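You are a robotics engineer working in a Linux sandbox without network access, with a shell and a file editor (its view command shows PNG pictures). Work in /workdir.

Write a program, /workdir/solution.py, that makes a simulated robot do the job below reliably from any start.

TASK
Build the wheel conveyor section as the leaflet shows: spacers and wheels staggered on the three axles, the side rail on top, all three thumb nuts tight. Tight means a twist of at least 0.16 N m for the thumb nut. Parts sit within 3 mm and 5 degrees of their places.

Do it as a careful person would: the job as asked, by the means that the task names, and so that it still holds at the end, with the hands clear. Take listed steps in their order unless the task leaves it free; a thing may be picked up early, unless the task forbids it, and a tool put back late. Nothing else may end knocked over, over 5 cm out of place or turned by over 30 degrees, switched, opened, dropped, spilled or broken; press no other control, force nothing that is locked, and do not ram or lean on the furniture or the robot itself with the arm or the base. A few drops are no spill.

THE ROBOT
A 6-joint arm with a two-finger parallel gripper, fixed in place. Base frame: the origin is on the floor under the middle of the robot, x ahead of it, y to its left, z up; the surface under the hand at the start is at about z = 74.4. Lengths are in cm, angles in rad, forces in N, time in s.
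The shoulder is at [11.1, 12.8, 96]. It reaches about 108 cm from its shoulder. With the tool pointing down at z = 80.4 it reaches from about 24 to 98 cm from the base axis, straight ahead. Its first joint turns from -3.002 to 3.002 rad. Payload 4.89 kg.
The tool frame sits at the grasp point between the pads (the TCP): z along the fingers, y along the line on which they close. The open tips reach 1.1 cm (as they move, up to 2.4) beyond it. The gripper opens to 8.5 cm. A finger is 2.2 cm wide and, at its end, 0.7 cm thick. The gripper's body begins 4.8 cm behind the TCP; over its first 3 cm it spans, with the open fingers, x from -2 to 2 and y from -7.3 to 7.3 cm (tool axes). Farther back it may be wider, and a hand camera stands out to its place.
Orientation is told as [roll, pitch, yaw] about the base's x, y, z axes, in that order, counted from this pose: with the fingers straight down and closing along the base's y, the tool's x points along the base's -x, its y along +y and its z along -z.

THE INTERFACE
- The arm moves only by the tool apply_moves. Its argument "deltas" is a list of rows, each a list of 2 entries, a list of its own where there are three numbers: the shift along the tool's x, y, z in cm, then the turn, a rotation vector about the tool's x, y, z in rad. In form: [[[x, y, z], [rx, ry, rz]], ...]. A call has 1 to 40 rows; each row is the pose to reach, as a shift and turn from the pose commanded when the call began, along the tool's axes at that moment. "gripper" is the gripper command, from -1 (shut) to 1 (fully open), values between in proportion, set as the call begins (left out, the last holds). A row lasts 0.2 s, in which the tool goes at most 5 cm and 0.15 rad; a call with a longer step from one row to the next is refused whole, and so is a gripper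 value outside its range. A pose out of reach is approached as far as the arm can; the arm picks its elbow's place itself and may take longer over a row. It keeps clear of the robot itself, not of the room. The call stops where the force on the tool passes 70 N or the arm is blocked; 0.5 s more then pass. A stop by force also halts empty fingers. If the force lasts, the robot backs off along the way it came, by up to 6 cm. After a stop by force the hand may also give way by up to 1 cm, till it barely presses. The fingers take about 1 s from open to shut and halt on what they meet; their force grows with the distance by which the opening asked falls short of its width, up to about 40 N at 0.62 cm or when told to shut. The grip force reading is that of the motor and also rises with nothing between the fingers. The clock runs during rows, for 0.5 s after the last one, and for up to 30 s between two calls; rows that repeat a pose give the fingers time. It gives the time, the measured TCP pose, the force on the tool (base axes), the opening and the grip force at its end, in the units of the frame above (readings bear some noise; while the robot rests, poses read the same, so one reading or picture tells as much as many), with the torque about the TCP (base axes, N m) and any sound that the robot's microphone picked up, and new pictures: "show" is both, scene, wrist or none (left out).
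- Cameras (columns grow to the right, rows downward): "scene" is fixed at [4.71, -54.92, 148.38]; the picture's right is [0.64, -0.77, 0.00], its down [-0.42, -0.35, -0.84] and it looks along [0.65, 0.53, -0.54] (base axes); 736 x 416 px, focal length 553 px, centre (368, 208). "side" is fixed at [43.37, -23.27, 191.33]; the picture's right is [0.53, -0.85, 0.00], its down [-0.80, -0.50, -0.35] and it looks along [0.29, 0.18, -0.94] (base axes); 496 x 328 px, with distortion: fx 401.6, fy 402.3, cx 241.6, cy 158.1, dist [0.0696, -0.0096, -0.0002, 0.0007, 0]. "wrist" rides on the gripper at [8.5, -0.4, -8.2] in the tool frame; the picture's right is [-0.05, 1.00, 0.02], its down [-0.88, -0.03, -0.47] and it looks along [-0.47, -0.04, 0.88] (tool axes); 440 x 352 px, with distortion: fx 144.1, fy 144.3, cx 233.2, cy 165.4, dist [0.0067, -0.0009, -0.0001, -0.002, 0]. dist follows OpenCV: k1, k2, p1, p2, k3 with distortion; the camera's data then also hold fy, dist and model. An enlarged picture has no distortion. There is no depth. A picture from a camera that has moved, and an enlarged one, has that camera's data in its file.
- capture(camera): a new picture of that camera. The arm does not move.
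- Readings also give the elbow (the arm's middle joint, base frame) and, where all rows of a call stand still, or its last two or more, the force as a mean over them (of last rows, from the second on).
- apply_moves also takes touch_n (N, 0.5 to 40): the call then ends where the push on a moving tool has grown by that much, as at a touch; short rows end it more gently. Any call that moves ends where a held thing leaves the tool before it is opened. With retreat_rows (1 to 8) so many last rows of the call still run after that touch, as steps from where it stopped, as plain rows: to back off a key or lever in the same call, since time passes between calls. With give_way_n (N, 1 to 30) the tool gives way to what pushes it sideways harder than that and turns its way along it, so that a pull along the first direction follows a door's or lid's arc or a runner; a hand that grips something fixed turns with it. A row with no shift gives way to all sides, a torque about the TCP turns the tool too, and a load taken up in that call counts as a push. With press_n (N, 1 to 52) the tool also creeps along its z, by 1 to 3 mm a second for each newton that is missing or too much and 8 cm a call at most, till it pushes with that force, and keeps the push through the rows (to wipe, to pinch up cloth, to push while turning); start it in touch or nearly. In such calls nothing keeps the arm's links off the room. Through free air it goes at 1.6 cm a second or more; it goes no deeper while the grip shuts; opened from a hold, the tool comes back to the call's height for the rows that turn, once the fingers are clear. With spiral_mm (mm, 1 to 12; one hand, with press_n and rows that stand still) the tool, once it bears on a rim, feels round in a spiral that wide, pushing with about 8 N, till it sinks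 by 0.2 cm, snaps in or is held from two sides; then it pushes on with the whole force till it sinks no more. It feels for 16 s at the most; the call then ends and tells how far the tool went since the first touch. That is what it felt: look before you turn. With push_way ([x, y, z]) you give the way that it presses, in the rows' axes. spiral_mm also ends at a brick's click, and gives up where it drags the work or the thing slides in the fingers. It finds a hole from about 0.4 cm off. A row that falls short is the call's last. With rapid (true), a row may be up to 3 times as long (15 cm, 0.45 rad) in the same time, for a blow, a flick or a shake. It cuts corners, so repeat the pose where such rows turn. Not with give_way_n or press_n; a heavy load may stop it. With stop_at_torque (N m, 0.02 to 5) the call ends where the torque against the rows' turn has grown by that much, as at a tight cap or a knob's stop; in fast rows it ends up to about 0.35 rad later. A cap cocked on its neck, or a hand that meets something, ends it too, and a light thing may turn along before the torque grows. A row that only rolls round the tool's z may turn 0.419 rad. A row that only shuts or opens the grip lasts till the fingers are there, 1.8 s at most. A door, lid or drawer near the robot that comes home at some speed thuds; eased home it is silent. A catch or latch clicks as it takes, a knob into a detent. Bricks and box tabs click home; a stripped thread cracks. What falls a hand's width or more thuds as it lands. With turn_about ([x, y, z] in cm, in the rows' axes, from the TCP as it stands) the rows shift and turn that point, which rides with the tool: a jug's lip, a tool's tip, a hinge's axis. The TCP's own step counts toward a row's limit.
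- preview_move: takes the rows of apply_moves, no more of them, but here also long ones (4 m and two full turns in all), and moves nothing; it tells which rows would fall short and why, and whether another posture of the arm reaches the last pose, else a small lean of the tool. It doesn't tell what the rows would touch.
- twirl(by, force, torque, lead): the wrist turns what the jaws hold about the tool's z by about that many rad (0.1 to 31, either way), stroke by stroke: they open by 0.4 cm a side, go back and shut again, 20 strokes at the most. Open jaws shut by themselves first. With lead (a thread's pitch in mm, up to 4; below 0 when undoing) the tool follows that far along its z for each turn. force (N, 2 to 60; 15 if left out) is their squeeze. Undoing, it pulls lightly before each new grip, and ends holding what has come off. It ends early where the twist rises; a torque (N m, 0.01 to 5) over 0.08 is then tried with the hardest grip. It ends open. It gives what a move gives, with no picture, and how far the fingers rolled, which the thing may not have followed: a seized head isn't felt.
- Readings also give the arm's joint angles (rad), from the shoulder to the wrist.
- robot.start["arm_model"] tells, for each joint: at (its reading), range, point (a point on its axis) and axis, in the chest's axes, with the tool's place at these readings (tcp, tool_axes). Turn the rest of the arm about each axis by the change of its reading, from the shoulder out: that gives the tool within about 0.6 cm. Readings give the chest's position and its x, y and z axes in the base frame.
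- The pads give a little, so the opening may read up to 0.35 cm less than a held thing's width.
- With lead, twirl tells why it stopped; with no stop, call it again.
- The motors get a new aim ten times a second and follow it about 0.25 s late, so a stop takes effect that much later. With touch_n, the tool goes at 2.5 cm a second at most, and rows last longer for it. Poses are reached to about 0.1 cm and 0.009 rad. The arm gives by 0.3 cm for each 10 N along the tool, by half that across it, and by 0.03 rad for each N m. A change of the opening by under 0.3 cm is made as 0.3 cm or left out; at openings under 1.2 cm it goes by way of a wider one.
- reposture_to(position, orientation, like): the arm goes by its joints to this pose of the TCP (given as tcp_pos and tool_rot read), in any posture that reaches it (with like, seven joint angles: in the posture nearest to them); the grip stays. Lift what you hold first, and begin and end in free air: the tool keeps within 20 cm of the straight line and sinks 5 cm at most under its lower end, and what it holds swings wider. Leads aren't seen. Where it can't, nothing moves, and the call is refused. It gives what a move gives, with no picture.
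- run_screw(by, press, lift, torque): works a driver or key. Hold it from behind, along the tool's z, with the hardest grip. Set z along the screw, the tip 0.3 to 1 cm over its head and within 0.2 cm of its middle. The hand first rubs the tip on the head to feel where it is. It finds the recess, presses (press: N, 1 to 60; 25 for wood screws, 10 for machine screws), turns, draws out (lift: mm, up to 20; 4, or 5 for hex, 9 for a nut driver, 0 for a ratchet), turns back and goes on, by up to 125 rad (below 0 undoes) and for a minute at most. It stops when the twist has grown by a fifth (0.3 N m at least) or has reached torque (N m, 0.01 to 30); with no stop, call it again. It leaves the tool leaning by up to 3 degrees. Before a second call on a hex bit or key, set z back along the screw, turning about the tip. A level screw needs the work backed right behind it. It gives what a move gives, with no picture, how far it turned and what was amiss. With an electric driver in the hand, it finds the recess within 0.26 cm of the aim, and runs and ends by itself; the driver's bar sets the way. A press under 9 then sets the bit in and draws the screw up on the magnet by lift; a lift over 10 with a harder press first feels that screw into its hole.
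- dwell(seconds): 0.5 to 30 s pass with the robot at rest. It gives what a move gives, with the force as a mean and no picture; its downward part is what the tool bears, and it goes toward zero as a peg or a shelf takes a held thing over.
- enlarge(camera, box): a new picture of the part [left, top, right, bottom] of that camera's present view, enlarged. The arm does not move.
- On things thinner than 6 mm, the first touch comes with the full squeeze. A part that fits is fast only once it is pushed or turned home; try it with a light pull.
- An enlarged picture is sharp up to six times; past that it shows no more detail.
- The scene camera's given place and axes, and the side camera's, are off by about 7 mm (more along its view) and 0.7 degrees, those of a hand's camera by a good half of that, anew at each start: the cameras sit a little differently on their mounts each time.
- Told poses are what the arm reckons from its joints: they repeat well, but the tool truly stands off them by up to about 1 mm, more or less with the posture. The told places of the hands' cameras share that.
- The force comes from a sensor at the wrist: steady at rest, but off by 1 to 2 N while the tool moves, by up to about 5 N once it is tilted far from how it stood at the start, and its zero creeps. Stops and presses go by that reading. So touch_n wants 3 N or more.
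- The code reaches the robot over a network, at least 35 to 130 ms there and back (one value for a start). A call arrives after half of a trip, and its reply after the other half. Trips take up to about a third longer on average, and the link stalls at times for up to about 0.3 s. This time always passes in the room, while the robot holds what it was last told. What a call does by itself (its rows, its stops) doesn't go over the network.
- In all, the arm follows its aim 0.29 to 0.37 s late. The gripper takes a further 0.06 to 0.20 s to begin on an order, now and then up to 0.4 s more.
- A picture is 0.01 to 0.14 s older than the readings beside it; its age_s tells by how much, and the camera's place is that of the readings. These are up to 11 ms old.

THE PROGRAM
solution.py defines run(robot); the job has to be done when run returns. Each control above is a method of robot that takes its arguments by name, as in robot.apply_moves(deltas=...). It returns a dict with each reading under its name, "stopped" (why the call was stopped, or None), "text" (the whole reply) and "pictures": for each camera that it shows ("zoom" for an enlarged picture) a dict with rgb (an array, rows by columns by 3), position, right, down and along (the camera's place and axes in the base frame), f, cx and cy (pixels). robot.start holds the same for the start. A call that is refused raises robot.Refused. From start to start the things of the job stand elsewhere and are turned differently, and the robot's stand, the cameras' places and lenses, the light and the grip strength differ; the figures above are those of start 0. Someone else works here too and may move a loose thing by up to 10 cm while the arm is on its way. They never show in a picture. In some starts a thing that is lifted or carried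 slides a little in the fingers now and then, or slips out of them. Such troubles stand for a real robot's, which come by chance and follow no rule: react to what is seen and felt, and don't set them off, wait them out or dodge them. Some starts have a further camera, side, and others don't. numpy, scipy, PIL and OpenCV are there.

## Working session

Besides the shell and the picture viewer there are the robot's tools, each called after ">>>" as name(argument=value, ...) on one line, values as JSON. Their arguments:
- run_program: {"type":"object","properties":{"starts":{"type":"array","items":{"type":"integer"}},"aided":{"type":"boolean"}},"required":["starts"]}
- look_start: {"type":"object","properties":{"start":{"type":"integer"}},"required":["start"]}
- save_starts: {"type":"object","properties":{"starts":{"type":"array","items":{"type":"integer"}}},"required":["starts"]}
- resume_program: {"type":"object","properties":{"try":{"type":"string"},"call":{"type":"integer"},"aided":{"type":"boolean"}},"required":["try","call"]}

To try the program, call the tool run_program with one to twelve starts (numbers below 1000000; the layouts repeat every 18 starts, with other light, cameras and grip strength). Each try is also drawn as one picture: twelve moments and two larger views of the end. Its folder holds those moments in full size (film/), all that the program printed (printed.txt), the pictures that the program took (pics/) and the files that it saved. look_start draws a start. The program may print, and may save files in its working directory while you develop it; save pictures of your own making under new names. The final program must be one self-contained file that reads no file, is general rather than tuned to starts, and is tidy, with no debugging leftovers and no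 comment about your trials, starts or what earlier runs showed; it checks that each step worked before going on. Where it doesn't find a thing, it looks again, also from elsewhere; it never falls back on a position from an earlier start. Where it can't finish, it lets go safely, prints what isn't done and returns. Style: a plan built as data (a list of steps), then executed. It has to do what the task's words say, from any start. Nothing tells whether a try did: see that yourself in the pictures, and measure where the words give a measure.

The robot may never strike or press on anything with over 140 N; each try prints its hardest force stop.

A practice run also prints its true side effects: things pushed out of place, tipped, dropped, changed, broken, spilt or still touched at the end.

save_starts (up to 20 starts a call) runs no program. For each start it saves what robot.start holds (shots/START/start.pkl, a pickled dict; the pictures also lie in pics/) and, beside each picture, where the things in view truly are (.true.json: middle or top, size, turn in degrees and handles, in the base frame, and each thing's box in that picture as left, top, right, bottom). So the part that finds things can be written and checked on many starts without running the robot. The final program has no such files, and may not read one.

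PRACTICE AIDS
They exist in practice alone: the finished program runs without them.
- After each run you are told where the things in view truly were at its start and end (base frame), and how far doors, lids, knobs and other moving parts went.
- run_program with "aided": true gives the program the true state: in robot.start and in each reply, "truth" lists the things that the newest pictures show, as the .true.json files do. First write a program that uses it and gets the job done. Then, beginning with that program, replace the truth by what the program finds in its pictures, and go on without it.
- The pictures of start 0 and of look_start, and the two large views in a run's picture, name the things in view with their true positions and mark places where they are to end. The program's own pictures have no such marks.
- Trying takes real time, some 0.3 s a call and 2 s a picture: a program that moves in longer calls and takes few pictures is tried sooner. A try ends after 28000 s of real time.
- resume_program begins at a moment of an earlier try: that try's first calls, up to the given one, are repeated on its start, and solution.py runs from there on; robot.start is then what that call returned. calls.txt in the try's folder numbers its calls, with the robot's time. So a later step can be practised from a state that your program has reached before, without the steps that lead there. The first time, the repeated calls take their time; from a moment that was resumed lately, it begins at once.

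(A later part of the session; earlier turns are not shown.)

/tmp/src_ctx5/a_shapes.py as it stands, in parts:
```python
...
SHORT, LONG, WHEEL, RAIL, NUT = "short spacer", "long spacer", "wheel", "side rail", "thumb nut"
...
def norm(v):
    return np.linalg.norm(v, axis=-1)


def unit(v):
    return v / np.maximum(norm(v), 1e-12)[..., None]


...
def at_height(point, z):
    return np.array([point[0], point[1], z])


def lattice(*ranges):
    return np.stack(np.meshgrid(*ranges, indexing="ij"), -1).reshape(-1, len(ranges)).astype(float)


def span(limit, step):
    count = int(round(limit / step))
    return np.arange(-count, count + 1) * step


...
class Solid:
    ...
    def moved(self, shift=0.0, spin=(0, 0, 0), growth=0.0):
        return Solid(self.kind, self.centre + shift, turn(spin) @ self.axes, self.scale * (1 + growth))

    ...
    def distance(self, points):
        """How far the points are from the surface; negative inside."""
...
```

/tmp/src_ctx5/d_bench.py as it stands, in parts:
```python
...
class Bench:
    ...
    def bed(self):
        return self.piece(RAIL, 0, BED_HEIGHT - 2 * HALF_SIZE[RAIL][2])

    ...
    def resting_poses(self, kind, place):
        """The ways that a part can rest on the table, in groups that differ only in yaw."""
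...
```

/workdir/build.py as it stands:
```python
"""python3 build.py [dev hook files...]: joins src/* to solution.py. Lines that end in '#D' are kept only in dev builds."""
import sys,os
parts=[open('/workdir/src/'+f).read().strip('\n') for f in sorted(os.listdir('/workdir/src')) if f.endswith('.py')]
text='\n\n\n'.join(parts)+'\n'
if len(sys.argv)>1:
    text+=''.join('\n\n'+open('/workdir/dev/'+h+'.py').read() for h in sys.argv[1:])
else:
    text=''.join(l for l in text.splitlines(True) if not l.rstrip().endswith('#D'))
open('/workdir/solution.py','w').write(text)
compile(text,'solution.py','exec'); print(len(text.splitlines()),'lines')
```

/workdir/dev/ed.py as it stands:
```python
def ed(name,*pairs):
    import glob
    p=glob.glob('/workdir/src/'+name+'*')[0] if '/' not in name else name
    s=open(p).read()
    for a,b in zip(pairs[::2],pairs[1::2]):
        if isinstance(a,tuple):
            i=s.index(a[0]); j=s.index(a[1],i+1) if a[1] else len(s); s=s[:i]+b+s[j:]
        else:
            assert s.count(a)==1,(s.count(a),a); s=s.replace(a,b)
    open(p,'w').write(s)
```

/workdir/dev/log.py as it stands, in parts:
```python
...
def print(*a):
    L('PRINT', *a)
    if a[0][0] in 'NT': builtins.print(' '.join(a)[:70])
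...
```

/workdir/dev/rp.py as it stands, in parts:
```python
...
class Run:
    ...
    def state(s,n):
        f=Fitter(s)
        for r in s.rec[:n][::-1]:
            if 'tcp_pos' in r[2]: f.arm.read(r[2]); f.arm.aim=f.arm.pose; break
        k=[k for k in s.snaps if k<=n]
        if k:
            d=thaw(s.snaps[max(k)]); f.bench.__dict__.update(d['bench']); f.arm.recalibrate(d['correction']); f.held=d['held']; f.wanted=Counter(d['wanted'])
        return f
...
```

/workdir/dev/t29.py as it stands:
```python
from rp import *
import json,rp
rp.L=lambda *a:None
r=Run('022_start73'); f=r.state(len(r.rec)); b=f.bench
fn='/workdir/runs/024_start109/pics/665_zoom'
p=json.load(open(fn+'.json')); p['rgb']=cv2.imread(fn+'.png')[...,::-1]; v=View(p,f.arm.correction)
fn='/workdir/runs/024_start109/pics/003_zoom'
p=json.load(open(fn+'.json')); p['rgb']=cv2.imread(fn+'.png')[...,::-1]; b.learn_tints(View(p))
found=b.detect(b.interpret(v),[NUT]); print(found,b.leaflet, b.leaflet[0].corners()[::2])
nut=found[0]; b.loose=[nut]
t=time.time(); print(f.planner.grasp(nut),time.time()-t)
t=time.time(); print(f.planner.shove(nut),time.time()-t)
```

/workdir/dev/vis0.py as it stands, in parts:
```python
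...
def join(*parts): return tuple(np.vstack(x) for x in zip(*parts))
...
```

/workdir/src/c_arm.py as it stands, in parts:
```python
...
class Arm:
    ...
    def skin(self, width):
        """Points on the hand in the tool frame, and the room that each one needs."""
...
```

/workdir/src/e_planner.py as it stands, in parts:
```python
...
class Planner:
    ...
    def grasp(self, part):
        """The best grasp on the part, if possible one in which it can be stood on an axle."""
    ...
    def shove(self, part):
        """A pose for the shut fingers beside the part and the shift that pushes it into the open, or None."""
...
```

```bash
cd /workdir/dev && cat > e5.py <<'EOF'
from ed import ed
ed('e_','''            gain = min(bench.bed().distance(part.centre + 5 * way), 9) + min(gaps[-1], 3)
''','''            overhead = part.centre + 5 * way + lattice([0], [0], range(0, 22, 2))
            gain = min([9] + [s.distance(overhead).min() for s in [bench.bed()] + bench.leaflet]) + min(gaps[-1], 3)
''')
EOF
python3 e5.py; cat >> t29.py <<'EOF'
for k in range(5):
    g=f.planner.grasp(nut)
    if g: print('grasp',g.pos,g.axes[:,2]); break
    s=f.planner.shove(nut)
    if s is None: print('stuck'); break
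    print(s[0],s[1][:,2],s[2]); nut=nut.moved(s[2]); b.loose=[nut]
EOF
python3 t29.py | tail -6
```

```text
None 0.21388626098632812
(array([105.73, -12.76,  76.36]), array([[ 0.1 , -0.86,  0.51],
       [-0.82,  0.22,  0.53],
       [-0.56, -0.47, -0.68]]), array([-4.59,  1.98,  0.  ])) 2.7389767169952393
[105.73 -12.76  76.36] [ 0.51  0.53 -0.68] [-4.59  1.98  0.  ]
stuck
```

```bash
cd /workdir/dev && cat > e6.py <<'EOF'
from ed import ed
ed('e_','span(0.6, 0.6))','span(0.7, 0.35))')
EOF
python3 e6.py; python3 t29.py | tail -5; cat > t30.py <<'EOF'
from rp import *
from multiprocessing import Pool
import rp
rp.L=lambda *a:None
def one(a):
    name,seed=a
    r=Run(name); f=r.state(len(r.rec)); b=f.bench; rng=np.random.default_rng(seed); out=[]
    lf=b.leaflet[0]
    for i in range(8):
        kind=[NUT,SHORT,LONG,WHEEL][i%4]
        while True:
            side=rng.random()<0.3
            foot=lf.centre-lf.axes[:,1]*lf.half[1]; back=unit(at_height(lf.axes[:,1],0))
            place=foot+(rng.choice([-1,1])*(lf.half[0]+rng.uniform(1,5))*lf.axes[:,0]+rng.uniform(0,12)*back if side else rng.uniform(-1,1)*lf.half[0]*lf.axes[:,0]-rng.uniform(.9,3)*back)
            gs=b.resting_poses(kind,place); g=gs[0] if kind==WHEEL else gs[-1]; part=g[rng.integers(len(g))]
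            if lf.distance(part.skin()).min()>0.05: break
        part.quality=.9; b.loose=[part]; res='x'; f.planner.tried=[]
        for k in range(4):
            if f.planner.grasp(part): res=str(k); break
            s=f.planner.shove(part)
            if s is None: break
            part=part.moved(s[2]); b.loose=[part]
        out.append('%s%s%s(%d)'%(kind[0],'S' if side else 'F',res,norm((place-f.arm.shoulder)[:2])))
    return name+' '+' '.join(out)
with Pool(4) as p:
    for l in p.map(one,[('022_start%d'%s,s) for s in range(66,78)]): print(l)
EOF
nproc; time python3 t30.py; cp ../src/e_planner.py /tmp/e_new.py; cp /tmp/e_old.py ../src/e_planner.py; python3 t30.py; cp /tmp/e_new.py ../src/e_planner.py
```

```text
(array([101.84, -14.31,  76.29]), array([[-0.57,  0.73,  0.38],
       [ 0.77,  0.3 ,  0.57],
       [ 0.3 ,  0.62, -0.73]]), array([1.98, 4.59, 0.  ])) 4.585288763046265
[101.84 -14.31  76.29] [ 0.38  0.57 -0.73] [1.98 4.59 0.  ]
stuck
2
022_start66 tF0(84) sF0(87) lSx(92) wF0(85) tFx(85) sF1(85) lS0(100) wSx(98)
022_start67 tFx(96) sF0(92) lF0(96) wSx(111) tF0(90) sSx(108) lF0(92) wS0(96)
022_start68 tF0(87) sF0(89) lSx(98) wS0(92) tF0(86) sF0(84) lS1(91) wS0(92)
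022_start69 tF0(90) sF0(90) lFx(96) wS0(103) tF3(91) sF0(90) lF0(90) wS0(99)
022_start70 tF2(88) sS0(80) lS0(83) wSx(107) tFx(84) sSx(109) lF0(99) wS0(83)
022_start71 tSx(102) sSx(96) lF0(91) wF0(92) tSx(105) sSx(96) lF0(96) wF0(93)
022_start72 tFx(97) sSx(107) lFx(98) wF0(94) tFx(98) sF0(95) lSx(115) wSx(114)
022_start73 tFx(88) sSx(97) lS0(88) wSx(96) tS0(87) sSx(105) lF0(84) wSx(98)
022_start74 tF0(90) sF0(96) lF0(90) wSx(94) tF0(91) sF0(96) lF0(96) wSx(105)
022_start75 tSx(103) sF0(81) lF0(92) wF0(80) tF0(85) sF0(89) lF0(88) wS0(93)
022_start76 tF0(70) sS0(79) lS0(75) wF0(73) tF1(77) sF0(75) lF0(78) wS0(74)
022_start77 tF2(88) sF0(86) lSx(104) wSx(95) tSx(99) sS1(95) lF0(86) wS0(93)
022_start66 tF0(84) sF0(87) lSx(92) wF0(85) tFx(85) sF1(85) lS0(100) wSx(98)
022_start67 tFx(96) sF0(92) lF0(96) wSx(111) tF0(90) sSx(108) lF0(92) wS0(96)
022_start68 tF0(87) sF0(89) lSx(98) wS0(92) tF0(86) sF0(84) lSx(91) wS0(92)
022_start69 tF0(90) sF0(90) lFx(96) wS0(103) tF3(91) sF0(90) lF0(90) wS0(99)
022_start70 tFx(88) sS0(80) lS0(83) wSx(107) tFx(84) sSx(109) lF0(99) wS0(83)
022_start71 tSx(102) sSx(96) lF0(91) wF0(92) tSx(105) sSx(96) lF0(96) wF0(93)
022_start72 tFx(97) sSx(107) lFx(98) wF0(94) tFx(98) sF0(95) lSx(115) wSx(114)
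022_start73 tFx(88) sSx(97) lS0(88) wSx(96) tS0(87) sSx(105) lF0(84) wSx(98)
022_start74 tF0(90) sF0(96) lF0(90) wSx(94) tF0(91) sF0(96) lF0(96) wSx(105)
022_start75 tSx(103) sF0(81) lF0(92) wF0(80) tF0(85) sF0(89) lF0(88) wS0(93)
022_start76 tF0(70) sS0(79) lS0(75) wF0(73) tFx(77) sF0(75) lF0(78) wS0(74)
022_start77 tF2(88) sF0(86) lSx(104) wSx(95) tSx(99) sSx(95) lF0(86) wS0(93)
real	2m6.486s
user	3m56.356s
sys	0m0.250s
```

```bash
cd /workdir && cp /tmp/e_old.py src/e_planner.py && diff -r /tmp/src_ctx5 src | grep -c '^[<>]'; diff -rq /tmp/src_ctx5 src; cat > dev/x_setup.py <<'EOF'
_bp = build_plan
def build_plan(): return _bp()[:7] + _bp()[-1:]
EOF
python3 build.py log x_setup
```

```text
33
Files /tmp/src_ctx5/f_scout.py and src/f_scout.py differ
1896 lines
```

>>> run_program(starts=[111,68,76,81])

```text
start 111: the program ran to its end; ended at 177 s after 147 calls; force stops 0; side effects: none; picture: runs/025_start111/film.png
truly, at the start (base frame, cm): short spacer middle [64.6, -50.0, 74.4], turned -137.0 degrees; skate wheel middle [94.6, -39.7, 74.5], turned 112.0 degrees; long spacer middle [43.4, -19.3, 75.6], turned -5.0 degrees; skate wheel middle [62.3, 35.1, 74.5], turned 164.0 degrees; long spacer middle [69.1, -40.7, 75.6], turned 76.0 degrees; long spacer middle [60.8, -50.5, 75.6], turned 176.0 degrees; skate wheel middle [60.7, -68.3, 74.5], turned 65.0 degrees; long spacer middle [79.0, -51.5, 75.6], turned 124.0 degrees; skate wheel middle [61.0, -2.0, 74.5], turned 40.0 degrees; short spacer middle [52.4, -9.6, 74.4], turned -117.0 degrees; short spacer middle [63.3, -22.6, 74.4], turned -25.0 degrees; skate wheel middle [52.1, -36.4, 74.5], turned 38.0 degrees; long spacer middle [48.4, -33.7, 75.6], turned 28.0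 degrees; skate wheel middle [58.1, 20.4, 74.5], turned -167.0 degrees; long spacer middle [74.7, -45.4, 75.6], turned 125.0 degrees; side rail middle [67.5, 4.7, 74.3], turned 176.0 degrees
truly, at the end (base frame, cm): short spacer middle [64.6, -50.0, 74.4], turned -137.0 degrees; skate wheel middle [94.6, -39.7, 74.5], turned 112.0 degrees; long spacer middle [43.4, -19.3, 75.6], turned -5.0 degrees; skate wheel middle [62.3, 35.1, 74.5], turned 164.0 degrees; long spacer middle [69.1, -40.7, 75.6], turned 76.0 degrees; long spacer middle [60.8, -50.5, 75.6], turned 176.0 degrees; skate wheel middle [60.7, -68.3, 74.5], turned 65.0 degrees; long spacer middle [79.0, -51.5, 75.6], turned 124.0 degrees; skate wheel middle [61.0, -2.0, 74.5], turned 40.0 degrees; short spacer middle [52.4, -9.6, 74.4], turned -117.0 degrees; short spacer middle [70.1, -23.8, 77.3], turned -33.0 degrees; skate wheel middle [52.1, -36.4, 74.5], turned 38.0 degrees; long spacer middle [48.4, -33.7, 75.6], turned 28.0 degrees; skate wheel middle [58.1, 20.4, 74.5], turned -167.0 degrees; long spacer middle [74.7, -45.4, 75.6], turned 125.0 degrees; side rail middle [67.5, 4.7, 74.3], turned 176.0 degrees
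The conveyor section is built and its thumb nuts are tight.

start 68: the program ran to its end; ended at 137 s after 126 calls; force stops 0; side effects: none; picture: runs/025_start68/film.png
truly, at the start (base frame, cm): short spacer middle [51.5, 7.7, 75.2], turned -104.0 degrees; skate wheel middle [38.9, 21.4, 75.3], turned 116.0 degrees; long spacer middle [46.6, 27.1, 76.4], turned 124.0 degrees; skate wheel middle [53.5, 18.0, 75.3], turned 5.0 degrees; long spacer middle [44.1, 6.6, 76.4], turned 173.0 degrees; long spacer middle [78.2, -2.0, 76.4], turned 50.0 degrees; skate wheel middle [22.9, 59.3, 75.3], turned 143.0 degrees; long spacer middle [75.4, 37.8, 76.4], turned 14.0 degrees; skate wheel middle [20.0, 48.3, 75.3], turned -113.0 degrees; short spacer middle [68.9, 28.4, 75.2], turned 147.0 degrees; short spacer middle [59.0, 5.0, 75.2], turned 112.0 degrees; skate wheel middle [17.6, 65.1, 75.3], turned -6.0 degrees; long spacer middle [82.9, 29.8, 76.4], turned -11.0 degrees; skate wheel middle [49.1, -8.2, 75.3], turned 99.0 degrees; long spacer middle [72.3, 20.4, 76.4], turned -101.0 degrees; side rail middle [37.4, 62.9, 75.1], turned -19.0 degrees
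truly, at the end (base frame, cm): short spacer middle [51.5, 7.7, 75.2], turned -104.0 degrees; skate wheel middle [38.9, 21.4, 75.3], turned 116.0 degrees; long spacer middle [46.6, 27.1, 76.4], turned 124.0 degrees; skate wheel middle [53.5, 18.0, 75.3], turned 5.0 degrees; long spacer middle [44.1, 6.6, 76.4], turned 173.0 degrees; long spacer middle [78.2, -2.0, 76.4], turned 50.0 degrees; skate wheel middle [22.9, 59.3, 75.3], turned 143.0 degrees; long spacer middle [75.4, 37.8, 76.4], turned 14.0 degrees; skate wheel middle [20.0, 48.3, 75.3], turned -113.0 degrees; short spacer middle [55.0, 28.0, 78.4], turned 159.0 degrees; short spacer middle [59.0, 5.0, 75.2], turned 112.0 degrees; skate wheel middle [17.6, 65.1, 75.3], turned -6.0 degrees; long spacer middle [82.9, 29.8, 76.4], turned -11.0 degrees; skate wheel middle [49.1, -8.2, 75.3], turned 99.0 degrees; long spacer middle [72.3, 20.4, 76.4], turned -101.0 degrees; side rail middle [37.4, 62.9, 75.1], turned -19.0 degrees
The conveyor section is built and its thumb nuts are tight.

start 76: the program ran to its end; ended at 135 s after 116 calls; force stops 0; side effects: none; picture: runs/025_start76/film.png
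truly, at the start (base frame, cm): short spacer middle [39.0, 6.3, 74.3], turned 48.0 degrees; skate wheel middle [39.2, -17.3, 74.4], turned -173.0 degrees; long spacer middle [48.7, -25.3, 75.5], turned 108.0 degrees; skate wheel middle [48.1, 17.3, 74.4], turned 59.0 degrees; long spacer middle [44.6, 4.4, 75.5], turned -159.0 degrees; long spacer middle [66.4, -19.8, 75.5], turned 25.0 degrees; skate wheel middle [53.5, -20.3, 74.4], turned -42.0 degrees; long spacer middle [69.3, 0.4, 75.5], turned 62.0 degrees; skate wheel middle [58.1, -24.6, 74.4], turned 74.0 degrees; short spacer middle [48.8, 29.7, 74.3], turned 163.0 degrees; short spacer middle [30.1, 10.7, 74.3], turned 37.0 degrees; skate wheel middle [60.7, -47.4, 74.4], turned -92.0 degrees; long spacer middle [49.8, 3.8, 75.5], turned -132.0 degrees; skate wheel middle [70.6, 34.5, 74.4], turned 5.0 degrees; long spacer middle [52.8, -35.7, 75.5], turned 95.0 degrees; side rail middle [62.3, 36.3, 74.2], turned -94.0 degrees
truly, at the end (base frame, cm): short spacer middle [39.0, 6.3, 74.3], turned 48.0 degrees; skate wheel middle [39.2, -17.3, 74.4], turned -173.0 degrees; long spacer middle [48.7, -25.3, 75.5], turned 108.0 degrees; skate wheel middle [48.1, 17.3, 74.4], turned 59.0 degrees; long spacer middle [44.6, 4.4, 75.5], turned -159.0 degrees; long spacer middle [66.4, -19.8, 75.5], turned 25.0 degrees; skate wheel middle [53.5, -20.3, 74.4], turned -42.0 degrees; long spacer middle [69.3, 0.4, 75.5], turned 62.0 degrees; skate wheel middle [58.1, -24.6, 74.4], turned 74.0 degrees; short spacer middle [56.1, -3.5, 77.3], turned 157.0 degrees; short spacer middle [30.1, 10.7, 74.3], turned 37.0 degrees; skate wheel middle [60.7, -47.4, 74.4], turned -92.0 degrees; long spacer middle [49.8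, 3.8, 75.5], turned -132.0 degrees; skate wheel middle [70.6, 34.5, 74.4], turned 5.0 degrees; long spacer middle [52.8, -35.7, 75.5], turned 95.0 degrees; side rail middle [62.3, 36.3, 74.2], turned -94.0 degrees
The conveyor section is built and its thumb nuts are tight.

start 81: the program ran to its end; ended at 145 s after 122 calls; force stops 0; side effects: none; picture: runs/025_start81/film.png
truly, at the start (base frame, cm): short spacer middle [44.4, 44.7, 73.7], turned 35.0 degrees; skate wheel middle [34.5, 70.4, 73.8], turned -161.0 degrees; long spacer middle [75.6, 39.7, 74.9], turned -13.0 degrees; skate wheel middle [45.3, 32.8, 73.8], turned -59.0 degrees; long spacer middle [61.0, 5.5, 74.9], turned -108.0 degrees; long spacer middle [74.2, 3.8, 74.9], turned 155.0 degrees; skate wheel middle [55.2, 11.0, 73.8], turned -138.0 degrees; long spacer middle [61.8, 45.5, 74.9], turned 43.0 degrees; skate wheel middle [58.9, 50.3, 73.8], turned -168.0 degrees; short spacer middle [55.2, 33.6, 73.7], turned -30.0 degrees; short spacer middle [59.8, 30.0, 73.7], turned 148.0 degrees; skate wheel middle [84.1, 32.8, 73.8], turned -149.0 degrees; long spacer middle [81.6, 7.0, 74.9], turned -176.0 degrees; skate wheel middle [44.7, 84.0, 73.8], turned 21.0 degrees; long spacer middle [71.9, 21.6, 74.9], turned -65.0 degrees; side rail middle [42.1, 70.7, 73.6], turned -51.0 degrees
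truly, at the end (base frame, cm): short spacer middle [44.4, 44.7, 73.7], turned 35.0 degrees; skate wheel middle [34.5, 70.4, 73.8], turned -161.0 degrees; long spacer middle [75.6, 39.7, 74.9], turned -13.0 degrees; skate wheel middle [45.3, 32.8, 73.8], turned -59.0 degrees; long spacer middle [61.0, 5.5, 74.9], turned -108.0 degrees; long spacer middle [74.2, 3.8, 74.9], turned 155.0 degrees; skate wheel middle [55.2, 11.0, 73.8], turned -138.0 degrees; long spacer middle [61.8, 45.5, 74.9], turned 43.0 degrees; skate wheel middle [58.9, 50.3, 73.8], turned -168.0 degrees; short spacer middle [55.2, 33.6, 73.7], turned -30.0 degrees; short spacer middle [60.7, 38.0, 76.7], turned 175.0 degrees; skate wheel middle [84.1, 32.8, 73.8], turned -149.0 degrees; long spacer middle [81.6, 7.0, 74.9], turned -176.0 degrees; skate wheel middle [44.7, 84.0, 73.8], turned 21.0 degrees; long spacer middle [71.9, 21.6, 74.9], turned -65.0 degrees; side rail middle [42.1, 70.7, 73.6], turned -51.0 degrees
The conveyor section is built and its thumb nuts are tight.
```

```bash
cd /workdir && grep -E "sightings|calibrate|measure_axles|PRINT|feel_down" runs/025_*/log.txt | cut -c15-260
```

```text
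111/log.txt:[14 p4 t30] STEP calibrate the hand camera
111/log.txt:[90 p64 t97]    sightings 22 22
111/log.txt:[90 p64 t97]   calibrate (array([-0.48,  0.47,  0.19,  0.71,  1.2 ,  4.39]), 0.9444159942151142)
111/log.txt:[92 p65 t103]   measure_axles ([(array([ 70.13, -23.88,  90.88]), 0.93), (array([ 70.9 , -16.73,  90.89]), 0.95), (array([71.66, -9.59, 90.9 ]), 0.92)], 0.9455032252707131, [18.05, 18.06, 18.07])
111/log.txt:[140 p90 t164]   feel_down (9, array([-0.07,  0.01,  0.  ]), array([-0.1 ,  0.03, -2.08]), array([ 0.5, -0.3,  0.2]))
111/log.txt:[147 p91 t177] PRINT The conveyor section is built and its thumb nuts are tight.
68/log.txt:[14 p4 t30] STEP calibrate the hand camera
68/log.txt:[83 p61 t78]    sightings 23 23
68/log.txt:[83 p61 t78]   calibrate (array([ 0.2 , -0.03,  0.68,  8.49,  9.26, -3.91]), 1.062813939241288)
68/log.txt:[85 p62 t82]   measure_axles ([(array([55.09, 28.01, 93.72]), 0.94), (array([49.61, 33.96, 93.72]), 0.95), (array([44.14, 39.91, 93.71]), 0.95)], 1.0637478554113882, [18.07, 18.08, 18.07])
68/log.txt:[119 p83 t125]   feel_down (1, array([0., 0., 0.]), array([ 0.03, -0.02, -2.35]), array([-0.3, -0.1,  0.4]))
68/log.txt:[126 p84 t137] PRINT The conveyor section is built and its thumb nuts are tight.
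76/log.txt:[14 p4 t29] STEP calibrate the hand camera
76/log.txt:[84 p61 t83]    sightings 22 22
76/log.txt:[84 p61 t83]   calibrate (array([-0.1 ,  0.03, -0.62, -1.89, -5.18,  3.89]), 0.9811587326204358)
76/log.txt:[86 p62 t88]   measure_axles ([(array([56.09, -3.51, 91.43]), 0.92), (array([56.06,  3.96, 91.4 ]), 0.93), (array([56.02, 11.43, 91.4 ]), 0.95)], 0.9827820551210519, [18.05, 18.02, 18.02])
76/log.txt:[109 p74 t123]   feel_down (1, array([0., 0., 0.]), array([-0.05,  0.02, -2.19]), array([0. , 0.4, 0.2]))
76/log.txt:[116 p75 t135] PRINT The conveyor section is built and its thumb nuts are tight.
81/log.txt:[14 p4 t33] STEP calibrate the hand camera
81/log.txt:[81 p60 t83]    sightings 22 22
81/log.txt:[81 p60 t83]   calibrate (array([ 0.04,  0.57,  0.32, -6.46, -8.02,  5.9 ]), 0.9976153586707543)
81/log.txt:[83 p61 t89]   measure_axles ([(array([60.71, 38.02, 91.12]), 0.88), (array([55.65, 43.69, 91.11]), 0.9), (array([50.6 , 49.34, 91.1 ]), 0.85)], 0.998741497535564, [18.07, 18.06, 18.05])
81/log.txt:[115 p78 t131]   feel_down (1, array([0., 0., 0.]), array([-0.03,  0.01, -2.23]), array([0.1, 0.3, 0.7]))
81/log.txt:[122 p79 t144] PRINT The conveyor section is built and its thumb nuts are tight.
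```

```bash
cd /workdir && python3 build.py && md5sum solution.py && grep -c "\bL(\|#D\|open(\|truth" solution.py; awk 'length>120' solution.py; rm -rf /tmp/src_ctx5; cp -r src /tmp/src_ctx5
```

```text
1817 lines
b4760a60f9310f85a96ebb1da1113862  solution.py
0
```

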